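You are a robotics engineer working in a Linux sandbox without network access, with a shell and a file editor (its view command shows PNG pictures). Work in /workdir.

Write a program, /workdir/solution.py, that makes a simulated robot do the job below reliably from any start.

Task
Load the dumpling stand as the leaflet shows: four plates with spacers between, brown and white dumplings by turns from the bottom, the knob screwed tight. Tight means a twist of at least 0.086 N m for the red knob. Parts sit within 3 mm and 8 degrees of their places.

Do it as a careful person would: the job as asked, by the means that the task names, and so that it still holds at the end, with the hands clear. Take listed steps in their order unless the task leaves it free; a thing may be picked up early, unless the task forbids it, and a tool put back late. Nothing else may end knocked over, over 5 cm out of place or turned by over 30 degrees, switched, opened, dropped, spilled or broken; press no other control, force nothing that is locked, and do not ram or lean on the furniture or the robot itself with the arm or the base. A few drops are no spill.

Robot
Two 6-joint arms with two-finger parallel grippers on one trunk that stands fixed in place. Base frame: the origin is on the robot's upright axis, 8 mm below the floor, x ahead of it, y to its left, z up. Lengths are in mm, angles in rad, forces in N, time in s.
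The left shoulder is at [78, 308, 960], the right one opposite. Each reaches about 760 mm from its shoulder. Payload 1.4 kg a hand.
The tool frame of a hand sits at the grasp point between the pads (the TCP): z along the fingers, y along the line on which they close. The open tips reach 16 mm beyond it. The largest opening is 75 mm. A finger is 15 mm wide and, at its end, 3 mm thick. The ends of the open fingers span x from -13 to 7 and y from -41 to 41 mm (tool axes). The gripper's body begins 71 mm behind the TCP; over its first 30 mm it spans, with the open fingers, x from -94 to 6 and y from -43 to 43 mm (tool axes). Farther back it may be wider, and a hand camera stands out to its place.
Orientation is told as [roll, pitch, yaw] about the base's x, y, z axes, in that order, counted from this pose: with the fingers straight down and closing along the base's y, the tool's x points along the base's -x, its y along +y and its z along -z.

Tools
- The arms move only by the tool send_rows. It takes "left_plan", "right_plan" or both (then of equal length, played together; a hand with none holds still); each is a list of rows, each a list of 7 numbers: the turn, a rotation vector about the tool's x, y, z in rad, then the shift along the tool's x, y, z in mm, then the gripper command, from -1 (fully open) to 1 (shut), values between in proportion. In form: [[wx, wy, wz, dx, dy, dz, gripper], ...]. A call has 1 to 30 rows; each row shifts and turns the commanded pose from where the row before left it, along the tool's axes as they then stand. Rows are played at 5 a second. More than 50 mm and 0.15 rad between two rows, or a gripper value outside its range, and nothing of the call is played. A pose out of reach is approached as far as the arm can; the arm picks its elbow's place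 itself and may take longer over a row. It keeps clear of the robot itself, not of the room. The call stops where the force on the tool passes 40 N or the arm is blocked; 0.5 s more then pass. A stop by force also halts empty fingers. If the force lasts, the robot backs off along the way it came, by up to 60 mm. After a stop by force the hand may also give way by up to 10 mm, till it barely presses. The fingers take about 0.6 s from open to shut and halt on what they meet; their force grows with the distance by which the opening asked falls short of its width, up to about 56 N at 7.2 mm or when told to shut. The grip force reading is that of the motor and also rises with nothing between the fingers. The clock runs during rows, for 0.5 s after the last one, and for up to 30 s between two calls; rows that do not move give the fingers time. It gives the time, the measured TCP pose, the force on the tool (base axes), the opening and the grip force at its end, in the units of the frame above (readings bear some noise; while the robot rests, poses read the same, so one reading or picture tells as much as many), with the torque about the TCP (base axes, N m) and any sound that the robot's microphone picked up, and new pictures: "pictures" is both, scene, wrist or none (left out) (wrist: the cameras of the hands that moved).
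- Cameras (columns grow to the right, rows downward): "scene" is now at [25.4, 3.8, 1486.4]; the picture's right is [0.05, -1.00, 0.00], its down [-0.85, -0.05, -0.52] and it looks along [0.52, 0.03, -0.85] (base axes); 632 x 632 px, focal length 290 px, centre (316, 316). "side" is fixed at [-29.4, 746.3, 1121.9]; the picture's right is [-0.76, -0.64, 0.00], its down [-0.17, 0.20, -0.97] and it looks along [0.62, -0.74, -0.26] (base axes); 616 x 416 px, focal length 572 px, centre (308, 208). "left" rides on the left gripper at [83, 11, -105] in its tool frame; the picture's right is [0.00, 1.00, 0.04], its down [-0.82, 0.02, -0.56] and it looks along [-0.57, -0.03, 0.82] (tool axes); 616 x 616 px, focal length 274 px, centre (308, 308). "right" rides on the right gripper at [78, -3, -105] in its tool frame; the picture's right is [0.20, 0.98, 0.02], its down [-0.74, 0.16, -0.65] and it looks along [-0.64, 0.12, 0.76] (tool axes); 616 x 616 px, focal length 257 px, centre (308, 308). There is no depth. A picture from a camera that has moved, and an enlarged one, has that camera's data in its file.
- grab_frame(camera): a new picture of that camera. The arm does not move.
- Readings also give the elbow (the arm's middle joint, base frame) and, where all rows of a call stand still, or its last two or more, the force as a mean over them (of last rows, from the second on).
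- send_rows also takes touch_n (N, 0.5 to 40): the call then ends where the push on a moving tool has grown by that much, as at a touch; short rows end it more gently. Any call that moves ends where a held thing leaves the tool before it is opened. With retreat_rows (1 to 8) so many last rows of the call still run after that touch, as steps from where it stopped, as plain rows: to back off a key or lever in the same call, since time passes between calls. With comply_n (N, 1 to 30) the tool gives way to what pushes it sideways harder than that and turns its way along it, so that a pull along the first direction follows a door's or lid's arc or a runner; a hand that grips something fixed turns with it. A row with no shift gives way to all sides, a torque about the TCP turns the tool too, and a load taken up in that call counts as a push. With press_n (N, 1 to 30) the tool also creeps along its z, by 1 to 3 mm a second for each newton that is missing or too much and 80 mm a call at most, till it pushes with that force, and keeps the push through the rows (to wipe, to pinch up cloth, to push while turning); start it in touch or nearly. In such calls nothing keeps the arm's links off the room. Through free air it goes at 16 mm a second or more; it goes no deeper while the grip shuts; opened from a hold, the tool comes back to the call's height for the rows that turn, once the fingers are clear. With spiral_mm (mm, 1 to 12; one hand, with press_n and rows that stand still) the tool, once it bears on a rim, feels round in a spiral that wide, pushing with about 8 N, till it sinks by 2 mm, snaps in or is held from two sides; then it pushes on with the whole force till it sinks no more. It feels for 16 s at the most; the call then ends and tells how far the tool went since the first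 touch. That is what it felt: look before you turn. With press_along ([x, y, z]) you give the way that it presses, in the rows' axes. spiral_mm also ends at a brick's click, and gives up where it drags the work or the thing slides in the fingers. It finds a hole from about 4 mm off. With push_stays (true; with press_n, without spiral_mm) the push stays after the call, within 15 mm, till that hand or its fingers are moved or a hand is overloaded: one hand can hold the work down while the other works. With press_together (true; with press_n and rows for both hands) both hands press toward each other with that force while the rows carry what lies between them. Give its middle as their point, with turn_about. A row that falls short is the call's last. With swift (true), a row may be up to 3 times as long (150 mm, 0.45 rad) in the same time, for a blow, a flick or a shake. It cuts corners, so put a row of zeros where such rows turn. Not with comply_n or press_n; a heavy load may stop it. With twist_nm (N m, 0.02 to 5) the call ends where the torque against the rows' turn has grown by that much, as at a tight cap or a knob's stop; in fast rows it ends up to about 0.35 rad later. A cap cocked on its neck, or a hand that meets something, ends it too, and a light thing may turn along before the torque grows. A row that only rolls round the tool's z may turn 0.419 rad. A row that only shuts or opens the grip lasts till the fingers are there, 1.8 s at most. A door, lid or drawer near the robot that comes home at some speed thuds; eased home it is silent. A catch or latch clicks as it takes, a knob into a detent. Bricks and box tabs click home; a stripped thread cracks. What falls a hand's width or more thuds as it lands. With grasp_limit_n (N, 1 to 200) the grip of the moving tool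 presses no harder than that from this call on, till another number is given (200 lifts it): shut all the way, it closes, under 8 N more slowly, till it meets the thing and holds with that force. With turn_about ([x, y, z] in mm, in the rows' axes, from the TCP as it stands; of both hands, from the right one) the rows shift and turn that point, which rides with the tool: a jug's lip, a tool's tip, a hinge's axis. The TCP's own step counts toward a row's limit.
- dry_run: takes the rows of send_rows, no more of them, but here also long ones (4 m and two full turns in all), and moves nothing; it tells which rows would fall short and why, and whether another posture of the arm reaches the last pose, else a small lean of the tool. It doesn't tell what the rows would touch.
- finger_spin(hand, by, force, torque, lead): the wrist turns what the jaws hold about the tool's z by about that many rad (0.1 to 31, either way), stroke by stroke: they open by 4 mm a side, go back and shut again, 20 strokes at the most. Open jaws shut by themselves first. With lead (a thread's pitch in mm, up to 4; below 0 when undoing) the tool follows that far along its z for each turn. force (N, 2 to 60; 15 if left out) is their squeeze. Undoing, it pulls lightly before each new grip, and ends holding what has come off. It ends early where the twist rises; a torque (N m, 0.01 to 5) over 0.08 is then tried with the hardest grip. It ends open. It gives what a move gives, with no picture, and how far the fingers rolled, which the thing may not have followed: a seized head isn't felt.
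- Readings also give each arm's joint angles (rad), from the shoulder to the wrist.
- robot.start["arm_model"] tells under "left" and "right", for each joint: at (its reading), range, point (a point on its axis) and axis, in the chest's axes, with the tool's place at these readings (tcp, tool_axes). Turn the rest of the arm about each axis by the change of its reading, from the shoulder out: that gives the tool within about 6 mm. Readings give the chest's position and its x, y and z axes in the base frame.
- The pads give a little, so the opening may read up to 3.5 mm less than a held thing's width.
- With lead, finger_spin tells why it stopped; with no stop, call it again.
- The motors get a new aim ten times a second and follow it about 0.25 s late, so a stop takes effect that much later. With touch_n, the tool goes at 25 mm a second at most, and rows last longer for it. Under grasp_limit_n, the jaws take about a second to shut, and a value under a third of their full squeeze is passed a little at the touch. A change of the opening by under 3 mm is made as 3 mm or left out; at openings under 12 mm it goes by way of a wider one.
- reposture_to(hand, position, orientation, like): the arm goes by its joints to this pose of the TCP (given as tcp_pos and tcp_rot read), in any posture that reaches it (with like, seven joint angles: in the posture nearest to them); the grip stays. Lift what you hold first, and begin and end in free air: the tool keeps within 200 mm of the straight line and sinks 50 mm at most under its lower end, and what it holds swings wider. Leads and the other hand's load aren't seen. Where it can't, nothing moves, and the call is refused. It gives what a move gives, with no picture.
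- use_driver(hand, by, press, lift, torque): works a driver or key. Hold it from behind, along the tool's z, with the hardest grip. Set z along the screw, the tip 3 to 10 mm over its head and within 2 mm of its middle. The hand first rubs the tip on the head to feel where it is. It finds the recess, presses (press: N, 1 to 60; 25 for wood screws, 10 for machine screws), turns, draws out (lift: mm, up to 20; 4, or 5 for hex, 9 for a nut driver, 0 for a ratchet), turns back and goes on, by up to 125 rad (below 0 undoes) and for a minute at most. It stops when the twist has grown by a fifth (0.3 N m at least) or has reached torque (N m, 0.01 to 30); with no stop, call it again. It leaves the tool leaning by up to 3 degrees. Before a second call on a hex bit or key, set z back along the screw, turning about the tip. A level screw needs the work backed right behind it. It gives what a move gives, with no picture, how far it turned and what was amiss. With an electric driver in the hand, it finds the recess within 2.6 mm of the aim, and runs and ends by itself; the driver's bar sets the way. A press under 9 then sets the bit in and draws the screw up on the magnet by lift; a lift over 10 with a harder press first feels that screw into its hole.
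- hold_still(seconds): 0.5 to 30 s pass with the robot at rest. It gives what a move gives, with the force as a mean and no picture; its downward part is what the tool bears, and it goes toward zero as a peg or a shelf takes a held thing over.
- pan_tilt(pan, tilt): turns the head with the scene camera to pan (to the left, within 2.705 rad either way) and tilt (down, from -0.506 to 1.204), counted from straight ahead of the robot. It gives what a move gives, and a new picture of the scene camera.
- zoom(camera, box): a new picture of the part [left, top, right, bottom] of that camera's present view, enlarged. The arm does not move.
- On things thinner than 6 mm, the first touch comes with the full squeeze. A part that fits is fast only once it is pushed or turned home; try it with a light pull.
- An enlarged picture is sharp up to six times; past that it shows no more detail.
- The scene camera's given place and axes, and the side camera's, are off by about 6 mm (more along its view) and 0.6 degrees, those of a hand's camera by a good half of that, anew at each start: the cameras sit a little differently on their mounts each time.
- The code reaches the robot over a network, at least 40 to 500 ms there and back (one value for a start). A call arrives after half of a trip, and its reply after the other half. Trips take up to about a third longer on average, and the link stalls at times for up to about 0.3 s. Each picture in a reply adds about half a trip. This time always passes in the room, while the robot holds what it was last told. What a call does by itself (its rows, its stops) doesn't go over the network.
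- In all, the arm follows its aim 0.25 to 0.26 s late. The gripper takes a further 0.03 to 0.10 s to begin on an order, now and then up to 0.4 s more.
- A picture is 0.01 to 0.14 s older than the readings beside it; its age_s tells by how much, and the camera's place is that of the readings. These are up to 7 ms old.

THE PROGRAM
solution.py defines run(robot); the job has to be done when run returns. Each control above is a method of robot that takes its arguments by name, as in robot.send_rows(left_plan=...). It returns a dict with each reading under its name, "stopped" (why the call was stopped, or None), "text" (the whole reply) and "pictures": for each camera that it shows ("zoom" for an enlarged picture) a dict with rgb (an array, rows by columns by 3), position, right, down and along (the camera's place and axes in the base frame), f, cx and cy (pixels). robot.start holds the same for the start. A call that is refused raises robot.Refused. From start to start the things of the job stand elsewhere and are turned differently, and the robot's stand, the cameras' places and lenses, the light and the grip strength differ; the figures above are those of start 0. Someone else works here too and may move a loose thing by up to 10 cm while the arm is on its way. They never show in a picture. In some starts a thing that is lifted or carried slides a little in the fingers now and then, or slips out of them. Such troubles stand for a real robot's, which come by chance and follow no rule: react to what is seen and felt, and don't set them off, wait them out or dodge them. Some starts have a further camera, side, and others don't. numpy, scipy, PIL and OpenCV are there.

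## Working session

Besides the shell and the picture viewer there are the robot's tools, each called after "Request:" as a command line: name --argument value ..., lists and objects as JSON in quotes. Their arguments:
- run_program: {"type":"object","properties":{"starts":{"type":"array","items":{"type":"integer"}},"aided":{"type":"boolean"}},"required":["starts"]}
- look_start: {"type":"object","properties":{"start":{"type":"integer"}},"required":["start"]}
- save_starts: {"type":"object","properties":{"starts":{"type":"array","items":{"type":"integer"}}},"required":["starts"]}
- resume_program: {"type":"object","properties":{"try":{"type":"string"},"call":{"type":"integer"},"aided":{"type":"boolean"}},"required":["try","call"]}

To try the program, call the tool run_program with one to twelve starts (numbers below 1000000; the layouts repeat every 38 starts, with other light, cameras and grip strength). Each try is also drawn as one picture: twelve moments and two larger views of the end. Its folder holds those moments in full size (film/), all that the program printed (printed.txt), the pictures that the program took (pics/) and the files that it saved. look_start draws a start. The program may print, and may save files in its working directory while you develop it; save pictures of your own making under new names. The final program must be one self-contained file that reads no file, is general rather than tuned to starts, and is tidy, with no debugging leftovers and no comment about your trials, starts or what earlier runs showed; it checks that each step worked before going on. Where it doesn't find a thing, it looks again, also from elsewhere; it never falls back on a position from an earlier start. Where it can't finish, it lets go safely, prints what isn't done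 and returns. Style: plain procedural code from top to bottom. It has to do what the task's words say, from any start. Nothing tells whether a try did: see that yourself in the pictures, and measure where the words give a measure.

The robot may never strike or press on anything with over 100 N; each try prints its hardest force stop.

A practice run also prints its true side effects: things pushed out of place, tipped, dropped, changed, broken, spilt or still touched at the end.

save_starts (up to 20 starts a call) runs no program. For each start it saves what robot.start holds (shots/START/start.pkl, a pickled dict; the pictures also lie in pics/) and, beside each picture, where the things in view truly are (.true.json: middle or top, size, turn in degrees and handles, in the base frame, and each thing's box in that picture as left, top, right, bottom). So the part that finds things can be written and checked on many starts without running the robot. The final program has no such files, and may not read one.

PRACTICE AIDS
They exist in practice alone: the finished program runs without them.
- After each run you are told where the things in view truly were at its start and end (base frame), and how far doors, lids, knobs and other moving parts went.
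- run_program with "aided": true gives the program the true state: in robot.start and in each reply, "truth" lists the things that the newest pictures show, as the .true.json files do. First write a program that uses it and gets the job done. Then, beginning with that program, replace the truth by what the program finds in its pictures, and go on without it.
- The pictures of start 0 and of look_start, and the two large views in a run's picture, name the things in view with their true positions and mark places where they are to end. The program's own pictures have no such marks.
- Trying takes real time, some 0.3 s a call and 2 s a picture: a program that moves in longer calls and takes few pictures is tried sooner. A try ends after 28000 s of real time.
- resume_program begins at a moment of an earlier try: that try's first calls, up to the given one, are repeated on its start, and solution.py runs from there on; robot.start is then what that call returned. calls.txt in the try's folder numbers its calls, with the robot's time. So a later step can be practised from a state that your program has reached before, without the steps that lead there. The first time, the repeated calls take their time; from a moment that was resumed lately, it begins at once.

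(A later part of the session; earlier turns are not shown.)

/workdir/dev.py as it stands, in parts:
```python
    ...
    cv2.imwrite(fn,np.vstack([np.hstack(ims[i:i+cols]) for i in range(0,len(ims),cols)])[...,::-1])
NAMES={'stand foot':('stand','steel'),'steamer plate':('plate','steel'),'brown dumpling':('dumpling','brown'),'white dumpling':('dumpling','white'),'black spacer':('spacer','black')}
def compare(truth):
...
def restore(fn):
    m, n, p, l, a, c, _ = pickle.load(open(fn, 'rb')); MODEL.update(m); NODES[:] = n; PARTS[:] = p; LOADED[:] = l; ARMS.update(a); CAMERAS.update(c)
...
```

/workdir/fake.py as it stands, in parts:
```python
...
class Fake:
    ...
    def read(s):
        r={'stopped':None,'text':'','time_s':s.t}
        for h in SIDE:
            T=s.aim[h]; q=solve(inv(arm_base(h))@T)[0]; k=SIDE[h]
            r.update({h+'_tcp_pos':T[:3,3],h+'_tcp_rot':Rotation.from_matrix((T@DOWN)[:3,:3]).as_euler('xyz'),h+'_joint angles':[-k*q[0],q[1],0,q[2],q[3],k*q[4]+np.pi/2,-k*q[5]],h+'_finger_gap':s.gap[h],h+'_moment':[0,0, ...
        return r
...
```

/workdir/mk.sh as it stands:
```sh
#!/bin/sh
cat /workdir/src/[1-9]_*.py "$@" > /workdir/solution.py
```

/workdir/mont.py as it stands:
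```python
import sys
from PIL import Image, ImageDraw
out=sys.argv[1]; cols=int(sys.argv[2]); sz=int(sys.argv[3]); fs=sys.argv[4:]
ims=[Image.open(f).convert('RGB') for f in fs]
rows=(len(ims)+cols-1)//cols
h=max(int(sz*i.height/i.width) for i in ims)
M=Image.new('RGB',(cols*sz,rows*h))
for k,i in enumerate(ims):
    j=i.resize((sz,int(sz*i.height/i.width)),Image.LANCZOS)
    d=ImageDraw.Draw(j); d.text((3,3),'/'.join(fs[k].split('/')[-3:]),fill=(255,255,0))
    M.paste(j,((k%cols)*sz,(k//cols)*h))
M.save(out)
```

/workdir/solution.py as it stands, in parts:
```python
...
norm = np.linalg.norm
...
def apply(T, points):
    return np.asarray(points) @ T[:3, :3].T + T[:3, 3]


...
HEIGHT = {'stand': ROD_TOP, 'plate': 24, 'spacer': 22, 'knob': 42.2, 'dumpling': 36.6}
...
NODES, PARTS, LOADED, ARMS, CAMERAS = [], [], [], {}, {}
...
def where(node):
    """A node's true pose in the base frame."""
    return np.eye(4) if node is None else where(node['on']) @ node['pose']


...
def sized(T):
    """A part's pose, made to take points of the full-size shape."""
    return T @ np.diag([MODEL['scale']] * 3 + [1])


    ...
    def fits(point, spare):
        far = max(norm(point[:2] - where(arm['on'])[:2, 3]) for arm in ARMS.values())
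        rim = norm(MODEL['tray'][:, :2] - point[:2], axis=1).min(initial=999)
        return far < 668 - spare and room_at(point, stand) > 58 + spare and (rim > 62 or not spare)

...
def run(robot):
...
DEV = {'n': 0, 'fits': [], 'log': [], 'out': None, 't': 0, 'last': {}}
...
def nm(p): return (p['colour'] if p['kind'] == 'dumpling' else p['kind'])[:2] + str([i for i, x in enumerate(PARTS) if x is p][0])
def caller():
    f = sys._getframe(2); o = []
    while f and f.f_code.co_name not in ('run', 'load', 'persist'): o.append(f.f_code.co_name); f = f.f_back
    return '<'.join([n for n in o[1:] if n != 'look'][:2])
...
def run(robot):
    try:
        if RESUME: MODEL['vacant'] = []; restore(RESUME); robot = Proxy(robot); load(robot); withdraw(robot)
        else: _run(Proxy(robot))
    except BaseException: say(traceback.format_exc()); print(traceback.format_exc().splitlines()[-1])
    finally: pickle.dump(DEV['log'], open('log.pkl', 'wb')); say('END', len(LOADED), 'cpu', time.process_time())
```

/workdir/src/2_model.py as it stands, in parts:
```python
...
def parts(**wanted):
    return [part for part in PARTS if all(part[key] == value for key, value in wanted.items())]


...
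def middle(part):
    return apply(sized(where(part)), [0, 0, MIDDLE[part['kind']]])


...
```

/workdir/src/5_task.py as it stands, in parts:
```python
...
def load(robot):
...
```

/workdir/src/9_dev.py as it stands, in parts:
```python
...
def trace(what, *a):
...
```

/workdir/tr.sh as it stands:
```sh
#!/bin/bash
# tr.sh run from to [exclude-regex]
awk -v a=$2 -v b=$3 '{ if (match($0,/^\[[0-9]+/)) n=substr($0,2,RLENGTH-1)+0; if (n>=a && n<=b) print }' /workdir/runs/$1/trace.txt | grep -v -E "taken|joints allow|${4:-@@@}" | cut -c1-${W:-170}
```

View /workdir/runs/017_start15/film.png

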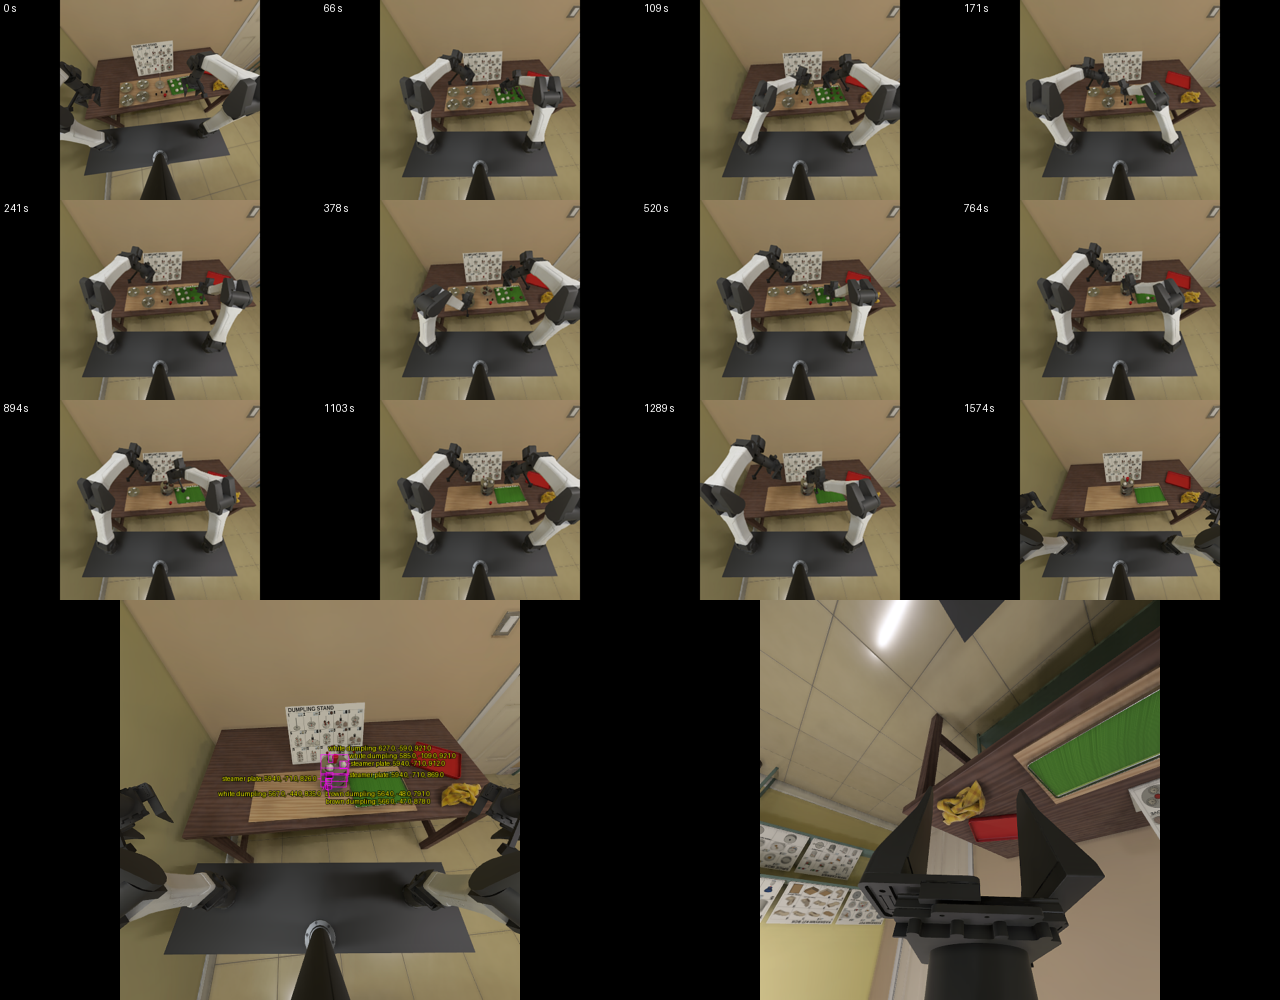

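```bash
cd /workdir && python3 - <<'E'
import pickle,glob,re,numpy as np
R=[]
for s in (0,1,4,5,9,13,17,3,15,18,2,6):
    L=pickle.load(open(f'/workdir/runs/017_start{s}/log.pkl','rb'))
    sc=float(re.findall(r's=(\d\.\d+)',open(f'/workdir/runs/017_start{s}/trace.txt').read())[-1])
    o=[];e=[]
    for n,(name,kw,r) in enumerate(L):
        if kw.get('grasp_limit_n')==1.5:
            side='left' if 'left_plan' in kw else 'right'
            m=n+1; g=[r[side+'_finger_gap']]; f=[r[side+'_gripper_force']]
            while m<len(L) and not ('grasp_limit_n' in L[m][1] and side+'_plan' in L[m][1]):
                if side+'_finger_gap' in L[m][2]: g.append(L[m][2][side+'_finger_gap']); f.append(L[m][2][side+'_gripper_force'])
                m+=1
            if len(g)>4: R.append((g[0]/sc,np.mean(f))); o.append('%.1f:%.1f'%R[-1])
            k,rr=L[n-1][1:]
            if side+'_plan' in k: e.append('%.1f/%.1f'%(rr[side+'_finger_gap']-37.5*(1-k[side+'_plan'][-1][6]),rr[side+'_gripper_force']))
    print(s,sc,' '.join(sorted(o))); print('    ',' '.join(e))
R=np.array(R); print(np.polyfit(R[:,0],R[:,1],1))
E
```

```text
0 0.966 30.3:2.4 30.3:2.6 30.5:2.8 30.5:2.9 30.5:3.1 30.5:3.1 30.5:3.2 31.3:1.4 31.3:2.5 31.6:2.0 31.6:2.3 32.5:1.7
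     0.3/0.1 0.2/0.0 0.2/0.2 -0.0/0.1 0.2/0.1 0.2/0.0 0.2/0.1 0.2/0.0 -0.3/0.0 0.2/0.1 0.2/0.1 -0.3/0.0
1 0.997 29.3:4.4 30.5:3.0 30.5:3.1 30.7:2.6 30.9:3.2 30.9:3.2 30.9:3.3 31.1:2.5 31.7:2.5 31.9:1.2 32.3:1.3 32.3:1.6
     -0.1/0.2 -0.0/0.1 -0.6/0.1 -0.3/0.1 0.1/0.1 0.1/0.0 0.1/0.1 0.1/0.0 -0.1/0.0 -0.1/0.0 -0.1/0.1 0.1/0.2
4 0.945 29.9:3.4 30.2:2.2 30.2:2.2 30.2:3.1 30.2:3.3 30.3:2.9 30.3:3.3 30.3:3.3 30.8:2.7 31.1:2.2 32.2:1.2 32.8:1.4
     -0.1/0.1 0.2/0.0 -0.2/0.2 -0.6/0.0 -0.2/0.1 -0.2/0.2 -0.1/0.0 -0.4/0.0 -0.2/0.0 0.5/0.1 -0.2/0.0 -0.2/0.0
5 0.931 29.8:5.0 30.2:2.3 30.2:2.7 30.2:3.4 31.0:3.1 31.0:3.4 31.5:1.8 31.8:2.3 31.8:2.7 32.2:1.1 32.2:1.2 32.7:1.6
     -0.1/0.0 -0.1/0.1 -0.1/0.1 0.0/0.0 0.0/0.0 0.0/0.0 0.1/0.1 0.1/0.1 0.1/0.0 0.1/0.1 0.1/0.1 -0.2/0.1
9 0.966 29.9:4.1 30.2:2.8 30.4:3.2 30.7:2.7 30.7:3.2 31.2:2.9 31.5:2.3 31.5:2.4 31.7:2.6 32.4:1.4 32.4:1.4 32.6:1.3
     0.1/0.1 0.0/0.1 0.1/0.1 0.2/0.0 0.0/0.0 0.1/0.0 0.1/0.0 0.1/0.0 -0.3/0.1 0.1/0.1 0.1/0.0 -0.5/0.1
13 0.971 29.7:5.0 30.4:3.3 30.4:4.7 30.7:3.6 30.7:3.8 31.1:3.0 31.4:2.0 31.4:3.2 31.9:1.5 32.1:1.8 34.2:1.0 34.2:1.2
     -0.1/0.2 0.4/0.1 -0.1/0.2 17.5/0.1 -0.3/0.0 0.5/0.1 -0.0/0.1 -0.0/0.1 -0.0/0.1 -0.0/0.0 -0.0/0.1 -0.0/0.1 -0.0/0.1 -0.2/0.1
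17 0.978 28.9:5.1 29.1:4.9 29.4:5.0 30.1:2.7 30.1:2.9 30.1:3.7 30.8:2.4 30.8:3.4 31.3:2.7 31.3:2.9 33.6:0.9 33.6:1.0
     -0.1/0.0 -0.3/0.1 -0.2/0.1 0.5/0.0 -0.4/0.1 -0.2/0.0 -0.4/0.0 -0.4/0.1 -0.2/0.1 0.3/0.0 -0.2/0.1 -0.4/0.0
3 0.967 25.1:6.4 26.8:5.7 29.8:3.9 30.5:3.3 30.7:2.7 30.7:3.1 30.7:3.1 31.1:2.8 31.4:1.4 31.4:2.5 32.1:1.4
     -0.1/0.1 -0.2/0.1 0.0/0.2 0.0/0.1 0.1/0.1 0.1/0.0 -0.1/0.1 -0.1/0.0 -0.5/0.1 0.1/0.1 -0.1/0.2
15 0.941 24.9:6.9 29.4:4.9 29.9:4.8 30.7:3.0 30.7:3.1 30.7:3.2 30.7:3.4 31.0:2.8 31.0:2.9 31.0:3.0 31.5:1.7 31.9:1.2
     -0.2/0.1 -0.2/0.0 -0.2/0.0 -0.1/0.0 -0.1/0.0 -0.1/0.0 -0.5/0.0 -0.1/0.1 -0.1/0.0 -0.1/0.0 -0.1/0.0 -0.1/0.1
18 0.99 24.0:7.4 30.5:2.9 30.5:2.9 30.5:3.3 30.8:2.6 30.8:2.7 30.8:3.1 30.8:3.3 31.1:3.0 31.1:3.3 31.1:3.3 31.7:1.7
     0.1/0.1 0.2/0.1 0.0/0.1 0.3/0.0 0.3/0.0 -0.2/0.1 0.3/0.0 -0.2/0.0 0.3/0.0 0.4/0.1 0.4/0.0 -0.2/0.0
2 0.969 29.8:4.0 30.1:2.9 30.4:3.1 30.7:2.9 31.6:2.9 31.7:2.8 32.3:1.6 32.5:1.7 34.0:1.1
     0.1/0.0 -0.3/0.1 0.0/0.0 -0.3/0.1 0.0/0.1 -0.1/0.0 -0.4/0.0 -0.2/0.1 0.0/0.0
6 0.94 29.0:4.2 29.3:4.4 29.9:2.6 30.2:2.2 30.2:3.0 30.9:2.7
     -0.1/0.1 -0.1/0.1 -0.6/0.0 -0.3/0.0 -0.3/0.0 -0.6/0.1
[-0.72551046 25.23335797]
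```

```bash
cd /workdir && W=220 ./tr.sh 017_start6 26 58 "drive"
```

```text
[26 72s] look right calibrate s=0.941 10 st4:0.09/8
[26 72s] STEP 0 plate steel []
[26 72s] PLAN 25.48 pl3 [483. 224. 762.] left [-40.  54.] [423. -93. 767.] -0.02
[28 80s] look left behold<pick s=0.940 15 st4:0.27/1 wh15:1.00/12(1.2 0.1 -2.5|0.5 -0.2)
[29 83s]  settle pick<fetch left 0 [-1.07  0.4  -0.86]
[31 85s] look left behold<pick s=0.940 10 st4:0.34/4 br6:0.52/1
[33 88s]  settle pick<fetch left 2 [0.62 0.2  0.59]
[34 90s] TRUTH steamer plate (491.0, 214.0, 761.0, 0, -109.0)
[34 90s] NOTE gap 16.80 16.95
[35 92s] TRUTH steamer plate (489.0, 214.0, 787.0, 1, -109.0)
[36 92s] seek pl3 [0.43 0.49 0.58 0.7  0.76 0.74 0.68 0.57 0.48]
[36 92s] look left pick<fetch s=0.940 13 pl3*:0.82/1(-0.1 0.8 0.9|0.3 1.2) st4:0.24/0 br9:0.73/11(1.1 -0.6 -2.0|0.8 0.1)
[36 92s] NOTE hold 7.94 [-47.23  -1.  ] tilt 54.45
[37 99s] TRUTH steamer plate (426.0, -101.0, 962.0, 1, -116.0)
[38 99s] look left sight<start_on_rod s=0.940 14 pl3*:0.82/0(-0.0 0.1 -0.0|0.0 -0.0) wh11:0.97/14(0.7 1.1 -1.8|0.4 -0.2)
[39 99s] look right sight<start_on_rod s=0.941 7 pl3*:0.75/8(0.4 -1.4 0.1|0.2 1.0) st4:0.03/0
[40 101s] TRUTH steamer plate (425.0, -100.0, 949.0, 1, -116.0)
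[41 103s] TRUTH steamer plate (426.0, -101.0, 949.0, 1, -116.0)
[41 103s]  settle start_on_rod<thread left 2 [ 0.11 -0.45  1.21]
[42 103s] look left sight<start_on_rod s=0.941 9 pl3*:0.80/0(-0.2 0.3 0.0|0.1 0.4)
[43 103s] look right sight<start_on_rod s=0.941 3 pl3*:0.74/8(-0.1 0.0 -0.6|0.1 0.8) st4:0.02/0
[44 105s] TRUTH steamer plate (427.0, -103.0, 951.0, 1, -116.0)
[45 106s] TRUTH steamer plate (426.0, -102.0, 947.0, 1, -116.0)
[46 107s] TRUTH steamer plate (426.0, -102.0, 948.0, 1, -116.0)
[46 107s]  settle start_on_rod<thread left 3 [-0.02 -0.13 -0.05]
[47 109s] TRUTH steamer plate (427.0, -103.0, 937.0, 0, -115.0)
[47 109s] NOTE dip -10.19 [ 0.45 -0.18]
[48 112s] TRUTH steamer plate (435.0, -111.0, 931.0, 9, -116.0)
[48 112s] NOTE lowered 162.66
[49 114s] TRUTH steamer plate (283.0, -132.0, 770.0, 161, -41.0)
[49 114s] TRUTH black spacer (281.0, -103.0, 760.0, 0, -156.0)
[49 114s] TRUTH black spacer (274.0, -165.0, 760.0, 0, -54.0)
[52 120s] look left inspect<thread s=0.941 17 pl3:0.07/3 st4:0.12/4 sp18:0.05/0 sp19:0.00/0
[53 120s] look right inspect<thread s=0.941 7 pl3:0.03/2 st4:0.06/1 sp18:0.02/0
[53 120s] NOTE placed False [0. 0.] -0.00 0.00
[53 120s] NOTE TROUBLE the plate does not sit on the stand 
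[53 120s] STEP 0 plate steel [('pl3', 2), ('sp18', 2)]
[58 132s] look scene survey<recover s=0.941 10 pl3:0.04/2 st4:0.03/4 kn17:0.20/0 sp18:0.12/0 sp19:0.05/0
[58 132s] look scene survey<recover s=0.941 3 
[58 132s] look scene survey<recover s=0.941 17 pl3:0.06/4 st4:0.02/2 kn17:0.24/0 sp18:0.09/0 sp19:0.03/0
[58 132s] cand pl3 0.22 [ 285. -129.  762.] lean 0.00 0.31
[58 132s] cand pl3 0.21 [ 284. -128.  762.] lean 0.00 0.32
[58 132s] FOUND st4 0.43 [ 464. -126.  757.] lean 0.12 0.76
[58 132s] cand sp18 0.29 [ 229. -178.  761.] lean 90.00 0.38
```

```bash
cd /workdir && W=220 ./tr.sh 017_start6 0 26 "drive"; python3 - <<'E'
import pickle
L=pickle.load(open('/workdir/runs/017_start6/log.pkl','rb'))
for n in range(0,60):
    for t in L[n][2].get('truth') or []:
        if t['name']=='stand foot': print(n,t)
E
cd runs/017_start6; python3 ../../mont.py ../../pics/m.png 3 420 o0016.jpg o0020.jpg o0026.jpg o0038.jpg o0039.jpg o0042.jpg
```

```text
[1 1s] STEP 0 []
[6 11s] look scene survey s=0.960 0 
[6 11s] look scene survey s=0.960 0 
[6 11s] look scene survey s=0.960 0 
[6 11s] STEP 0 []
[8 28s] look left calibrate s=0.945 17 
[10 33s] look left calibrate s=0.945 6 
[12 38s] look left calibrate s=0.945 17 
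[14 43s] look left calibrate s=0.943 14 st4:0.81/9(-1.0 -0.3 1.0|0.1 -0.1) wh11:0.50/2
[16 47s] look left calibrate s=0.941 19 
[18 52s] look right calibrate s=0.941 17 
[20 58s] look right calibrate s=0.941 12 wh14:0.86/10(0.8 11.1 2.8|0.5 1.6)
[22 63s] look right calibrate s=0.940 12 
[23 68s] TRUTH stand foot (466.0, -133.0, 841.0, 0, -114.0)
[24 68s] look right calibrate s=0.941 14 st4:0.07/3 pl0:0.53/3 pl2:0.54/4
[26 72s] look right calibrate s=0.941 10 st4:0.09/8
[26 72s] STEP 0 plate steel []
[26 72s] PLAN 25.48 pl3 [483. 224. 762.] left [-40.  54.] [423. -93. 767.] -0.02
0 {'name': 'stand foot', 'centre': [427.0, -101.0, 841.0], 'size': [105.0, 103.0, 183.0], 'yaw': -111.0, 'tilt': 0, 'foot_top_z': [750.0, 933.0]}
1 {'name': 'stand foot', 'centre': [427.0, -101.0, 841.0], 'size': [105.0, 103.0, 183.0], 'yaw': -111.0, 'tilt': 0, 'foot_top_z': [750.0, 933.0]}
2 {'name': 'stand foot', 'centre': [427.0, -101.0, 841.0], 'size': [105.0, 103.0, 183.0], 'yaw': -111.0, 'tilt': 0, 'foot_top_z': [750.0, 933.0]}
3 {'name': 'stand foot', 'centre': [427.0, -101.0, 841.0], 'size': [105.0, 103.0, 183.0], 'yaw': -111.0, 'tilt': 0, 'foot_top_z': [750.0, 933.0]}
4 {'name': 'stand foot', 'centre': [427.0, -101.0, 841.0], 'size': [105.0, 103.0, 183.0], 'yaw': -111.0, 'tilt': 0, 'foot_top_z': [750.0, 933.0]}
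5 {'name': 'stand foot', 'centre': [427.0, -101.0, 841.0], 'size': [105.0, 103.0, 183.0], 'yaw': -111.0, 'tilt': 0, 'foot_top_z': [750.0, 933.0]}
6 {'name': 'stand foot', 'centre': [427.0, -101.0, 841.0], 'size': [105.0, 103.0, 183.0], 'yaw': -111.0, 'tilt': 0, 'foot_top_z': [750.0, 933.0]}
7 {'name': 'stand foot', 'centre': [427.0, -101.0, 841.0], 'size': [105.0, 103.0, 183.0], 'yaw': -111.0, 'tilt': 0, 'foot_top_z': [750.0, 933.0]}
8 {'name': 'stand foot', 'centre': [427.0, -101.0, 841.0], 'size': [105.0, 103.0, 183.0], 'yaw': -111.0, 'tilt': 0, 'foot_top_z': [750.0, 933.0]}
9 {'name': 'stand foot', 'centre': [427.0, -101.0, 841.0], 'size': [105.0, 103.0, 183.0], 'yaw': -111.0, 'tilt': 0, 'foot_top_z': [750.0, 933.0]}
10 {'name': 'stand foot', 'centre': [427.0, -101.0, 841.0], 'size': [105.0, 103.0, 183.0], 'yaw': -111.0, 'tilt': 0, 'foot_top_z': [750.0, 933.0]}
11 {'name': 'stand foot', 'centre': [427.0, -101.0, 841.0], 'size': [105.0, 103.0, 183.0], 'yaw': -111.0, 'tilt': 0, 'foot_top_z': [750.0, 933.0]}
12 {'name': 'stand foot', 'centre': [427.0, -101.0, 841.0], 'size': [105.0, 103.0, 183.0], 'yaw': -111.0, 'tilt': 0, 'foot_top_z': [750.0, 933.0]}
13 {'name': 'stand foot', 'centre': [427.0, -101.0, 841.0], 'size': [105.0, 103.0, 183.0], 'yaw': -111.0, 'tilt': 0, 'foot_top_z': [750.0, 933.0]}
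14 {'name': 'stand foot', 'centre': [427.0, -101.0, 841.0], 'size': [105.0, 103.0, 183.0], 'yaw': -111.0, 'tilt': 0, 'foot_top_z': [750.0, 933.0]}
15 {'name': 'stand foot', 'centre': [427.0, -101.0, 841.0], 'size': [105.0, 103.0, 183.0], 'yaw': -111.0, 'tilt': 0, 'foot_top_z': [750.0, 933.0]}
16 {'name': 'stand foot', 'centre': [427.0, -101.0, 841.0], 'size': [105.0, 103.0, 183.0], 'yaw': -111.0, 'tilt': 0, 'foot_top_z': [750.0, 933.0]}
17 {'name': 'stand foot', 'centre': [427.0, -101.0, 841.0], 'size': [105.0, 103.0, 183.0], 'yaw': -111.0, 'tilt': 0, 'foot_top_z': [750.0, 933.0]}
18 {'name': 'stand foot', 'centre': [427.0, -101.0, 841.0], 'size': [105.0, 103.0, 183.0], 'yaw': -111.0, 'tilt': 0, 'foot_top_z': [750.0, 933.0]}
19 {'name': 'stand foot', 'centre': [427.0, -101.0, 841.0], 'size': [105.0, 103.0, 183.0], 'yaw': -111.0, 'tilt': 0, 'foot_top_z': [750.0, 933.0]}
20 {'name': 'stand foot', 'centre': [427.0, -101.0, 841.0], 'size': [105.0, 103.0, 183.0], 'yaw': -111.0, 'tilt': 0, 'foot_top_z': [750.0, 933.0]}
21 {'name': 'stand foot', 'centre': [427.0, -101.0, 841.0], 'size': [105.0, 103.0, 183.0], 'yaw': -111.0, 'tilt': 0, 'foot_top_z': [750.0, 933.0]}
22 {'name': 'stand foot', 'centre': [427.0, -101.0, 841.0], 'size': [105.0, 103.0, 183.0], 'yaw': -111.0, 'tilt': 0, 'foot_top_z': [750.0, 933.0]}
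23 {'name': 'stand foot', 'centre': [466.0, -133.0, 841.0], 'size': [105.0, 103.0, 183.0], 'yaw': -114.0, 'tilt': 0, 'foot_top_z': [750.0, 933.0]}
24 {'name': 'stand foot', 'centre': [466.0, -133.0, 841.0], 'size': [105.0, 103.0, 183.0], 'yaw': -114.0, 'tilt': 0, 'foot_top_z': [750.0, 933.0]}
25 {'name': 'stand foot', 'centre': [466.0, -133.0, 841.0], 'size': [105.0, 103.0, 183.0], 'yaw': -114.0, 'tilt': 0, 'foot_top_z': [750.0, 933.0]}
26 {'name': 'stand foot', 'centre': [466.0, -133.0, 841.0], 'size': [105.0, 103.0, 183.0], 'yaw': -114.0, 'tilt': 0, 'foot_top_z': [750.0, 933.0]}
27 {'name': 'stand foot', 'centre': [466.0, -133.0, 841.0], 'size': [105.0, 103.0, 183.0], 'yaw': -114.0, 'tilt': 0, 'foot_top_z': [750.0, 933.0]}
28 {'name': 'stand foot', 'centre': [466.0, -133.0, 841.0], 'size': [105.0, 103.0, 183.0], 'yaw': -114.0, 'tilt': 0, 'foot_top_z': [750.0, 933.0]}
29 {'name': 'stand foot', 'centre': [466.0, -133.0, 841.0], 'size': [105.0, 103.0, 183.0], 'yaw': -114.0, 'tilt': 0, 'foot_top_z': [750.0, 933.0]}
30 {'name': 'stand foot', 'centre': [466.0, -133.0, 841.0], 'size': [105.0, 103.0, 183.0], 'yaw': -114.0, 'tilt': 0, 'foot_top_z': [750.0, 933.0]}
31 {'name': 'stand foot', 'centre': [466.0, -133.0, 841.0], 'size': [105.0, 103.0, 183.0], 'yaw': -114.0, 'tilt': 0, 'foot_top_z': [750.0, 933.0]}
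32 {'name': 'stand foot', 'centre': [466.0, -133.0, 841.0], 'size': [105.0, 103.0, 183.0], 'yaw': -114.0, 'tilt': 0, 'foot_top_z': [750.0, 933.0]}
33 {'name': 'stand foot', 'centre': [466.0, -133.0, 841.0], 'size': [105.0, 103.0, 183.0], 'yaw': -114.0, 'tilt': 0, 'foot_top_z': [750.0, 933.0]}
34 {'name': 'stand foot', 'centre': [466.0, -133.0, 841.0], 'size': [105.0, 103.0, 183.0], 'yaw': -114.0, 'tilt': 0, 'foot_top_z': [750.0, 933.0]}
35 {'name': 'stand foot', 'centre': [466.0, -133.0, 841.0], 'size': [105.0, 103.0, 183.0], 'yaw': -114.0, 'tilt': 0, 'foot_top_z': [750.0, 933.0]}
36 {'name': 'stand foot', 'centre': [466.0, -133.0, 841.0], 'size': [105.0, 103.0, 183.0], 'yaw': -114.0, 'tilt': 0, 'foot_top_z': [750.0, 933.0]}
37 {'name': 'stand foot', 'centre': [466.0, -133.0, 841.0], 'size': [105.0, 103.0, 183.0], 'yaw': -114.0, 'tilt': 0, 'foot_top_z': [750.0, 933.0]}
38 {'name': 'stand foot', 'centre': [466.0, -133.0, 841.0], 'size': [105.0, 103.0, 183.0], 'yaw': -114.0, 'tilt': 0, 'foot_top_z': [750.0, 933.0]}
39 {'name': 'stand foot', 'centre': [466.0, -133.0, 841.0], 'size': [105.0, 103.0, 183.0], 'yaw': -114.0, 'tilt': 0, 'foot_top_z': [750.0, 933.0]}
40 {'name': 'stand foot', 'centre': [466.0, -133.0, 841.0], 'size': [105.0, 103.0, 183.0], 'yaw': -114.0, 'tilt': 0, 'foot_top_z': [750.0, 933.0]}
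41 {'name': 'stand foot', 'centre': [466.0, -133.0, 841.0], 'size': [105.0, 103.0, 183.0], 'yaw': -114.0, 'tilt': 0, 'foot_top_z': [750.0, 933.0]}
42 {'name': 'stand foot', 'centre': [466.0, -133.0, 841.0], 'size': [105.0, 103.0, 183.0], 'yaw': -114.0, 'tilt': 0, 'foot_top_z': [750.0, 933.0]}
43 {'name': 'stand foot', 'centre': [466.0, -133.0, 841.0], 'size': [105.0, 103.0, 183.0], 'yaw': -114.0, 'tilt': 0, 'foot_top_z': [750.0, 933.0]}
44 {'name': 'stand foot', 'centre': [466.0, -133.0, 841.0], 'size': [105.0, 103.0, 183.0], 'yaw': -114.0, 'tilt': 0, 'foot_top_z': [750.0, 933.0]}
45 {'name': 'stand foot', 'centre': [466.0, -133.0, 841.0], 'size': [105.0, 103.0, 183.0], 'yaw': -114.0, 'tilt': 0, 'foot_top_z': [750.0, 933.0]}
46 {'name': 'stand foot', 'centre': [466.0, -133.0, 841.0], 'size': [105.0, 103.0, 183.0], 'yaw': -114.0, 'tilt': 0, 'foot_top_z': [750.0, 933.0]}
47 {'name': 'stand foot', 'centre': [466.0, -133.0, 841.0], 'size': [105.0, 103.0, 183.0], 'yaw': -114.0, 'tilt': 0, 'foot_top_z': [750.0, 933.0]}
48 {'name': 'stand foot', 'centre': [466.0, -133.0, 841.0], 'size': [105.0, 103.0, 183.0], 'yaw': -114.0, 'tilt': 0, 'foot_top_z': [750.0, 933.0]}
49 {'name': 'stand foot', 'centre': [466.0, -133.0, 841.0], 'size': [105.0, 103.0, 183.0], 'yaw': -114.0, 'tilt': 0, 'foot_top_z': [750.0, 933.0]}
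50 {'name': 'stand foot', 'centre': [466.0, -133.0, 841.0], 'size': [105.0, 103.0, 183.0], 'yaw': -114.0, 'tilt': 0, 'foot_top_z': [750.0, 933.0]}
51 {'name': 'stand foot', 'centre': [466.0, -133.0, 841.0], 'size': [105.0, 103.0, 183.0], 'yaw': -114.0, 'tilt': 0, 'foot_top_z': [750.0, 933.0]}
52 {'name': 'stand foot', 'centre': [466.0, -133.0, 841.0], 'size': [105.0, 103.0, 183.0], 'yaw': -114.0, 'tilt': 0, 'foot_top_z': [750.0, 933.0]}
53 {'name': 'stand foot', 'centre': [466.0, -133.0, 841.0], 'size': [105.0, 103.0, 183.0], 'yaw': -114.0, 'tilt': 0, 'foot_top_z': [750.0, 933.0]}
54 {'name': 'stand foot', 'centre': [466.0, -133.0, 841.0], 'size': [105.0, 103.0, 183.0], 'yaw': -114.0, 'tilt': 0, 'foot_top_z': [750.0, 933.0]}
55 {'name': 'stand foot', 'centre': [466.0, -133.0, 841.0], 'size': [105.0, 103.0, 183.0], 'yaw': -114.0, 'tilt': 0, 'foot_top_z': [750.0, 933.0]}
56 {'name': 'stand foot', 'centre': [466.0, -133.0, 841.0], 'size': [105.0, 103.0, 183.0], 'yaw': -114.0, 'tilt': 0, 'foot_top_z': [750.0, 933.0]}
57 {'name': 'stand foot', 'centre': [466.0, -133.0, 841.0], 'size': [105.0, 103.0, 183.0], 'yaw': -114.0, 'tilt': 0, 'foot_top_z': [750.0, 933.0]}
58 {'name': 'stand foot', 'centre': [466.0, -133.0, 841.0], 'size': [105.0, 103.0, 183.0], 'yaw': -114.0, 'tilt': 0, 'foot_top_z': [750.0, 933.0]}
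59 {'name': 'stand foot', 'centre': [466.0, -133.0, 841.0], 'size': [105.0, 103.0, 183.0], 'yaw': -114.0, 'tilt': 0, 'foot_top_z': [750.0, 933.0]}
```

View /workdir/pics/m.png

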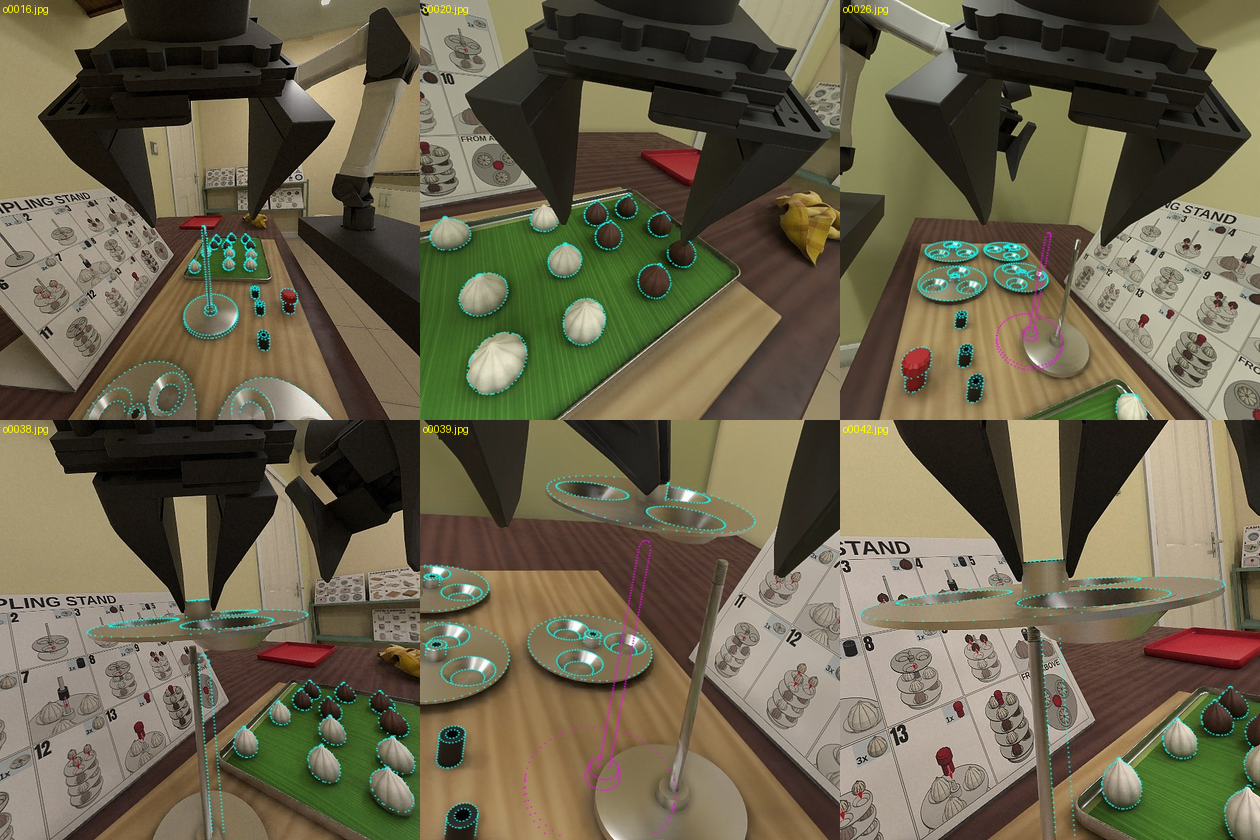

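```bash
cd /workdir && ls runs/017_start6/pics | head -12; ls runs/017_start6/pics | wc -l; head -12 runs/017_start6/calls.txt; df -h . | tail -1; du -sh runs; nproc; free -g | head -2
```

```text
000_left.json
000_left.png
000_right.json
000_right.png
000_scene.json
000_scene.png
000_side.json
000_side.png
001_scene.json
001_scene.png
005_zoom.json
005_zoom.png
400
1 1.4 s pan_tilt
2 8.1 s send_rows
3 11.4 s send_rows
4 11.7 s zoom
5 12.1 s zoom
6 12.5 s zoom
7 28.4 s send_rows
8 28.7 s grab_frame
9 33.1 s send_rows
10 33.3 s grab_frame
11 38.5 s send_rows
12 38.8 s grab_frame
/dev/vda        252G  5.7G   76G   7% /
4.0G	runs
2
               total        used        free      shared  buff/cache   available
Mem:               3           0           3           0           0           3
```

```bash
cd /workdir && ls runs/017_start6/pics | grep png | head -30 | tr '\n' ' '; python3 - <<'E'
import pickle
L=pickle.load(open('/workdir/runs/017_start6/log.pkl','rb'))
print([ (n,list(r['pictures'])) for n,(a,k,r) in enumerate(L) if r.get('pictures')][:30])
print(sum(1 for n,(a,k,r) in enumerate(L) if r.get('pictures')), len(L))
E
ls runs/017_start6/pics | grep png | tail -3; ls runs/017_start15/pics | grep png | wc -l;  ls runs/017_start15/pics | grep png | tail -3; ls runs/017_start15/o*.jpg | wc -l; cat runs/017_start15/pics/005_zoom.json
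```

```text
000_left.png 000_right.png 000_scene.png 000_side.png 001_scene.png 005_zoom.png 006_zoom.png 007_zoom.png 010_left.png 012_left.png 015_left.png 017_left.png 020_left.png 023_right.png 026_right.png 029_right.png 032_right.png 034_right.png 037_left.png 040_left.png 047_left.png 050_zoom.png 051_zoom.png 054_zoom.png 055_zoom.png 067_zoom.png 068_zoom.png 072_zoom.png 073_zoom.png 074_zoom.png [(0, ['scene', 'right', 'left', 'side']), (1, ['scene']), (4, ['zoom']), (5, ['zoom']), (6, ['zoom']), (8, ['left']), (10, ['left']), (12, ['left']), (14, ['left']), (16, ['left']), (18, ['right']), (20, ['right']), (22, ['right']), (24, ['right']), (26, ['right']), (28, ['left']), (31, ['left']), (36, ['left']), (38, ['zoom']), (39, ['zoom']), (42, ['zoom']), (43, ['zoom']), (52, ['zoom']), (53, ['zoom']), (56, ['zoom']), (57, ['zoom']), (58, ['zoom']), (60, ['zoom']), (63, ['zoom']), (66, ['zoom'])]
197 535
582_zoom.png
585_zoom.png
588_zoom.png
316
964_zoom.png
969_zoom.png
970_zoom.png
311
{"position": [26.8, 0.0, 1487.9], "right": [-0.0005, -1.0, 0.0], "down": [-0.8417, 0.0004, -0.5399], "along": [0.5399, -0.0003, -0.8417], "f": 1010.5, "cx": 317.9, "cy": 299.0, "age_s": 0.042}
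```

```bash
cd /workdir && cat > replay.py <<'E'
# python3 replay.py 017_start6 : replays a logged run with its own solution.py, keeps all fits with the true error
import sys,pickle,glob,os,cv2,numpy as np
d='/workdir/runs/'+sys.argv[1]; os.makedirs('/tmp/rp/'+sys.argv[1],exist_ok=True); os.chdir('/tmp/rp/'+sys.argv[1])
L=pickle.load(open(d+'/log.pkl','rb'))
files=sorted((f for f in glob.glob(d+'/pics/*.png') if '/000_' not in f),key=lambda f:int(os.path.basename(f).split('_')[0]))
PIC=dict(zip([n for n,(a,k,r) in enumerate(L) if n and r.get('pictures')],files))
def reply(n):
    r=dict(L[n][2]); r['pictures']={c:dict(p,rgb=cv2.imread(PIC[n] if n else f'{d}/pics/000_{c}.png')[...,::-1].copy()) for c,p in (r.get('pictures') or {}).items()}; return r
class Stop(BaseException): pass
class R:
    Refused=type('Refused',(Exception,),{}); start=reply(0); n=0
    def __getattr__(s,name):
        def call(**kw):
            s.n+=1
            if s.n>=len(L) or L[s.n][0]!=name: raise Stop(f'diverged at {s.n}')
            return reply(s.n)
        return call
exec(open(d+'/solution.py').read())
NAMES={'stand foot':('stand','steel'),'steamer plate':('plate','steel'),'brown dumpling':('dumpling','brown'),'white dumpling':('dumpling','white'),'black spacer':('spacer','black')}
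OUT=[]; _t=trace
def trace(what,*a):
    if what=='look':
        for t in DEV['fits']:
            if t[0] is a[0]:
                p=t[1]; n=a[0]['n']; c=apply(sized(where(p)),[0,0,HEIGHT[p['kind']]/2])
                e=min([norm(c-x['centre']) for x in L[n][2].get('truth') or [] if NAMES[x['name']]==(p['kind'],p['colour'])]+[999])
                OUT.append((n,[k for k,v in CAMERAS.items() if v is a[0]['camera']][0],nm(p),p['state'],t[3],t[4],t[5],len(t[2]),e,len(LOADED),caller()))
    _t(what,*a)
r=R(); run(r); print(sys.argv[1],r.n,len(L)); pickle.dump(OUT,open(d+'/fits.pkl','wb'))
E
export OMP_NUM_THREADS=1 OPENBLAS_NUM_THREADS=1; time (echo 6 3 18 2 15 0 | tr ' ' '\n' | xargs -P2 -I{} python3 replay.py 017_start{})
```

```text
Stopped, as no dumpling can be reached. Not done: white dumpling, red knob.
017_start3 730 731
Stopped, as no further black spacer is to be seen. Not done: black spacer, steel plate, brown dumpling, brown dumpling, brown dumpling, black spacer, steel plate, white dumpling, white dumpling, white dumpling, red knob.
017_start6 534 535
Stopped, as no spacer can be reached. Not done: black spacer, steel plate, white dumpling, white dumpling, white dumpling, red knob.
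017_start2 506 507
017_start18 995 996
017_start15 911 912
017_start0 1100 1101
real	6m26.831s
user	11m43.958s
sys	0m11.787s
```

```bash
cd /workdir && cat > fs.py <<'E'
import pickle,glob,numpy as np,sys
np.set_printoptions(precision=2,suppress=True,linewidth=200)
F=[(f.split('/')[-2],)+t for f in glob.glob(f'/workdir/runs/{sys.argv[1]}*/fits.pkl') for t in pickle.load(open(f,'rb'))]
for cam in ('hand','scene'):
  for k in ('st','pl','br','wh','sp'):
    for st in ('loose','held','placed'):
        S=[t for t in F if t[3][:2]==k and t[4]==st and (t[2]=='scene')==(cam=='scene')]
        good=np.array([t[5] for t in S if t[9]<24]); bad=np.array([t[5] for t in S if 24<=t[9]<999])
        if len(good): print(cam,k,st,len(good),np.percentile(good,[0,.5,2,10,50]),'| other',len(bad),np.histogram(bad,[0,.2,.3,.42,.55,.65,.75,.85,1.1])[0])
E
python3 fs.py 017; python3 - <<'E'
import pickle
for s,names,a,b in ((6,['st4'],22,54),(3,['wh16'],150,700),(18,['wh15','wh16'],150,420)):
    F=pickle.load(open(f'/workdir/runs/017_start{s}/fits.pkl','rb'))
    for nm in names: print(s,nm,' '.join(f'{t[0]}{t[1][0]}:{t[4]:.2f}/{t[5]:.0f}/{t[6]:.2f}/{t[7]}/e{t[8]:.0f}' for t in F if t[2]==nm and a<=t[0]<=b))
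E
```

```text
hand st loose 906 [0.15 0.31 0.54 0.7  0.86] | other 11 [6 2 1 0 2 0 0 0]
hand st held 4 [0.85 0.85 0.85 0.85 0.89] | other 0 [0 0 0 0 0 0 0 0]
hand pl loose 811 [0.08 0.29 0.43 0.54 0.68] | other 121 [ 3  0  1 10 46 29 27  5]
hand pl held 88 [0.53 0.58 0.67 0.71 0.79] | other 25 [ 0  0  0  0  1  5 14  5]
hand pl placed 2106 [0.07 0.3  0.44 0.64 0.81] | other 839 [  0   2   9  32  27 114 498 157]
hand br loose 1446 [0.21 0.42 0.6  0.74 0.92] | other 5 [0 0 0 0 1 0 0 4]
hand br held 162 [0.69 0.72 0.85 0.93 0.99] | other 0 [0 0 0 0 0 0 0 0]
hand br placed 2295 [0.03 0.17 0.38 0.75 0.94] | other 0 [0 0 0 0 0 0 0 0]
hand wh loose 931 [0.33 0.46 0.61 0.75 0.93] | other 1099 [ 80  49  25  27  37  66 181 634]
hand wh held 80 [0.72 0.72 0.73 0.79 0.94] | other 65 [ 1  0  0  1  1  1  4 57]
hand wh placed 1153 [0.07 0.1  0.17 0.62 0.89] | other 973 [  5   3  16  38  28 112 193 578]
hand sp loose 778 [0.22 0.53 0.61 0.76 0.88] | other 5 [5 0 0 0 0 0 0 0]
hand sp held 81 [0.64 0.65 0.68 0.75 0.88] | other 0 [0 0 0 0 0 0 0 0]
hand sp placed 321 [0.   0.13 0.62 0.75 0.91] | other 0 [0 0 0 0 0 0 0 0]
scene st loose 51 [0.59 0.59 0.6  0.61 0.78] | other 2 [2 0 0 0 0 0 0 0]
scene pl loose 58 [0.64 0.64 0.66 0.71 0.79] | other 25 [ 2  0  0  0  0  1 16  6]
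scene pl placed 174 [0.58 0.58 0.59 0.63 0.75] | other 57 [ 0  0  0  0  9 38  9  1]
scene br loose 103 [0.55 0.6  0.7  0.86 0.93] | other 0 [0 0 0 0 0 0 0 0]
scene br placed 61 [0.45 0.52 0.69 0.79 0.88] | other 0 [0 0 0 0 0 0 0 0]
scene wh loose 66 [0.85 0.86 0.88 0.89 0.96] | other 122 [ 4  1  2  3 18  3 10 81]
scene wh placed 71 [0.89 0.89 0.9  0.93 0.98] | other 46 [ 1  0  0  0  0  0  3 42]
scene sp loose 52 [0.11 0.3  0.86 0.87 0.92] | other 4 [4 0 0 0 0 0 0 0]
scene sp placed 4 [0.78 0.78 0.78 0.8  0.83] | other 0 [0 0 0 0 0 0 0 0]
6 st4 22r:0.87/3/0.67/290/e10 24r:0.07/3/0.50/216/e59 26r:0.09/8/1.00/391/e59 28l:0.27/1/1.00/320/e59 31l:0.34/4/0.82/270/e59 36l:0.24/0/0.98/314/e59 38l:0.61/1/0.37/209/e59 39r:0.03/0/0.93/620/e59 42l:0.64/0/0.25/168/e59 43r:0.02/0/0.27/181/e59 52l:0.12/4/0.57/381/e59 53r:0.06/1/0.56/376/e59
3 wh16 151r:0.19/0/0.44/47/e439 164r:0.36/1/0.40/33/e439 167r:0.00/0/0.24/19/e439 174r:0.26/0/0.43/46/e439 176r:0.38/2/0.48/21/e439 180s:0.70/0/0.54/46/e439 181s:0.62/0/0.59/50/e439 196r:0.26/1/0.56/35/e439 200r:0.12/0/0.54/59/e439 216r:0.17/0/0.44/48/e439 218l:0.50/0/0.51/48/e439 221l:0.19/0/0.21/21/e439 225l:0.06/0/0.32/32/e439 228r:0.04/0/0.78/78/e439 235r:0.03/0/0.78/119/e439 247r:0.05/0/0.51/55/e439 263r:0.10/0/1.00/96/e439 266r:0.12/1/1.00/92/e439 275r:0.05/0/0.51/56/e439 278s:0.11/1/1.00/85/e439 279s:0.06/0/1.00/85/e439 284r:0.44/4/0.34/25/e570 297r:0.20/1/0.61/55/e570 311r:0.45/11/0.58/42/e323 314r:0.37/8/0.62/46/e316 327r:0.37/7/0.62/57/e313 331s:0.66/0/0.70/59/e313 336r:0.35/0/0.39/17/e313 362r:0.22/7/0.61/55/e313 376r:0.19/4/0.62/52/e313 380r:0.24/1/0.62/80/e313 392r:0.18/2/0.62/57/e313 396s:0.65/1/0.67/55/e313 412r:0.25/5/0.60/48/e313 417r:0.21/1/0.59/76/e313 431r:0.22/4/0.59/54/e313 434r:0.22/3/0.52/23/e313 444r:0.29/3/0.60/42/e313 447r:0.33/5/0.57/40/e313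 456r:0.19/2/0.59/54/e313 472r:0.10/1/0.58/52/e312 481r:0.64/2/0.32/14/e314 483r:0.28/2/0.57/40/e314 486r:0.37/0/0.54/38/e314 496r:0.33/1/0.57/52/e314 522r:0.16/0/0.56/50/e314 536r:0.29/2/0.57/48/e314 540r:0.19/0/0.56/72/e314 550r:0.21/0/0.56/72/e314 566r:0.25/0/0.57/52/e314 568l:0.22/0/0.52/50/e314 571l:0.33/0/0.20/21/e314 576l:0.09/1/0.33/35/e314 579r:0.18/1/1.00/84/e314 583r:0.11/1/1.00/128/e314 606r:0.14/1/1.00/72/e314 609r:0.21/1/1.00/66/e314 625s:0.36/0/1.00/84/e314 651r:0.49/12/1.00/65/e188 655r:0.28/8/1.00/69/e188 665r:0.27/3/1.00/67/e192 682s:0.55/0/1.00/80/e260 684s:0.55/0/1.00/78/e260 689s:0.57/0/1.00/76/e260 691s:0.55/0/1.00/76/e261 696s:0.55/0/1.00/76/e261 698s:0.55/0/1.00/76/e261
18 wh15 153l:0.82/0/1.00/92/e76 156r:0.90/1/0.72/42/e76 159r:1.00/0/0.33/18/e76 163r:0.96/0/0.50/28/e76 175l:0.79/0/1.00/92/e76 188l:0.82/0/1.00/78/e75 191l:0.83/0/1.00/126/e75 202l:0.84/0/1.00/92/e75 214l:0.83/1/1.00/52/e75 233l:0.84/0/1.00/92/e75 237r:0.90/0/0.50/29/e75 247r:0.78/0/0.28/18/e75 258l:0.78/0/1.00/92/e75 273l:0.82/0/1.00/92/e75 276r:0.94/0/0.58/36/e75 296l:0.78/0/1.00/92/e75 299r:0.14/4/0.76/88/e75 300l:0.24/4/1.00/152/e75 330r:0.19/2/0.31/37/e157 343r:0.56/5/0.63/43/e159 347r:0.22/0/0.57/64/e159 361r:0.06/0/0.27/31/e159 363l:0.48/2/0.55/33/e159 367l:0.54/0/0.56/35/e159 373l:0.72/3/0.28/18/e157 376r:0.21/0/0.26/28/e157 384r:0.16/0/0.28/44/e157 399s:0.57/0/0.64/54/e157 400s:0.56/0/0.40/34/e157 405r:0.00/0/0.36/15/e157 414r:0.00/0/0.31/13/e157 417r:0.15/0/0.61/65/e157 420r:0.11/0/0.59/63/e157
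18 wh16 154r:0.21/1/0.58/52/e603 156r:0.23/4/0.74/31/e603 159r:0.00/0/0.36/16/e603 163r:0.00/0/0.48/21/e603 165r:0.09/2/0.57/33/e603 168r:0.22/2/0.31/18/e603 176r:0.14/2/0.58/50/e603 178r:0.09/25/0.55/23/e603 181r:0.04/0/0.54/25/e603 187r:0.47/15/0.62/32/e603 203r:0.24/3/0.56/49/e603 205l:0.35/0/0.48/26/e603 212l:0.53/15/0.26/15/e603 215r:0.21/0/0.59/47/e602 221r:0.16/1/0.55/70/e603 234r:0.29/1/0.57/49/e602 249r:0.17/0/0.51/35/e350 252r:0.27/2/0.50/33/e341 259r:0.24/1/0.58/51/e341 262r:0.31/1/0.43/29/e341 274r:0.22/2/0.58/51/e323 287r:0.09/4/0.51/35/e323 290r:0.24/5/0.53/34/e323 297r:0.18/3/0.58/51/e324 303s:0.51/1/0.60/49/e324 304s:0.53/1/0.60/49/e324 318r:0.64/9/0.40/25/e325 330r:0.26/1/0.48/42/e325 341r:0.09/0/0.50/23/e325 343r:0.30/1/0.52/27/e325 347r:0.24/1/0.49/38/e325 361r:0.10/0/0.47/40/e325 363l:0.42/2/0.42/45/e325 367l:0.39/0/0.21/23/e325 373l:0.06/1/0.45/50/e325 376r:0.03/0/1.00/80/e325 384r:0.02/0/1.00/124/e325 396r:0.01/0/1.00/86/e325 399s:0.06/1/1.00/82/e325 400s:0.06/0/1.00/82/e325 405r:0.61/4/1.00/70/e76 409r:0.92/4/1.00/76/e77 414r:0.99/1/1.00/74/e77 418l:0.79/1/1.00/98/e77
```

```bash
cd /workdir && python3 mont.py pics/m.png 2 600 runs/017_start3/o0006.jpg runs/017_start18/o0006.jpg runs/017_start2/o0006.jpg runs/017_start9/o0006.jpg; python3 - <<'E'
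exec(open('/workdir/dev.py').read())
for s in (3,18,2,9):
    restore(f'/workdir/runs/017_start{s}/c0006.pkl'); print(s,[middle(p).round().tolist() for p in parts(colour='white')])
E
```

```text
3 [[509.0, -294.0, 752.0], [535.0, -219.0, 752.0], [478.0, -223.0, 752.0], [615.0, -192.0, 752.0], [565.0, -291.0, 751.0], [674.0, 248.0, 752.0]]
18 [[478.0, -405.0, 758.0], [542.0, -334.0, 759.0], [477.0, -345.0, 758.0], [545.0, -393.0, 759.0], [617.0, -399.0, 759.0], [704.0, 263.0, 758.0]]
2 [[505.0, -238.0, 766.0], [500.0, -315.0, 766.0], [422.0, -312.0, 766.0], [361.0, -309.0, 766.0], [429.0, -258.0, 766.0], [357.0, -245.0, 766.0]]
9 [[375.0, -400.0, 764.0], [440.0, -420.0, 764.0], [498.0, -433.0, 764.0], [396.0, -331.0, 765.0], [465.0, -352.0, 765.0], [516.0, -361.0, 764.0]]
```

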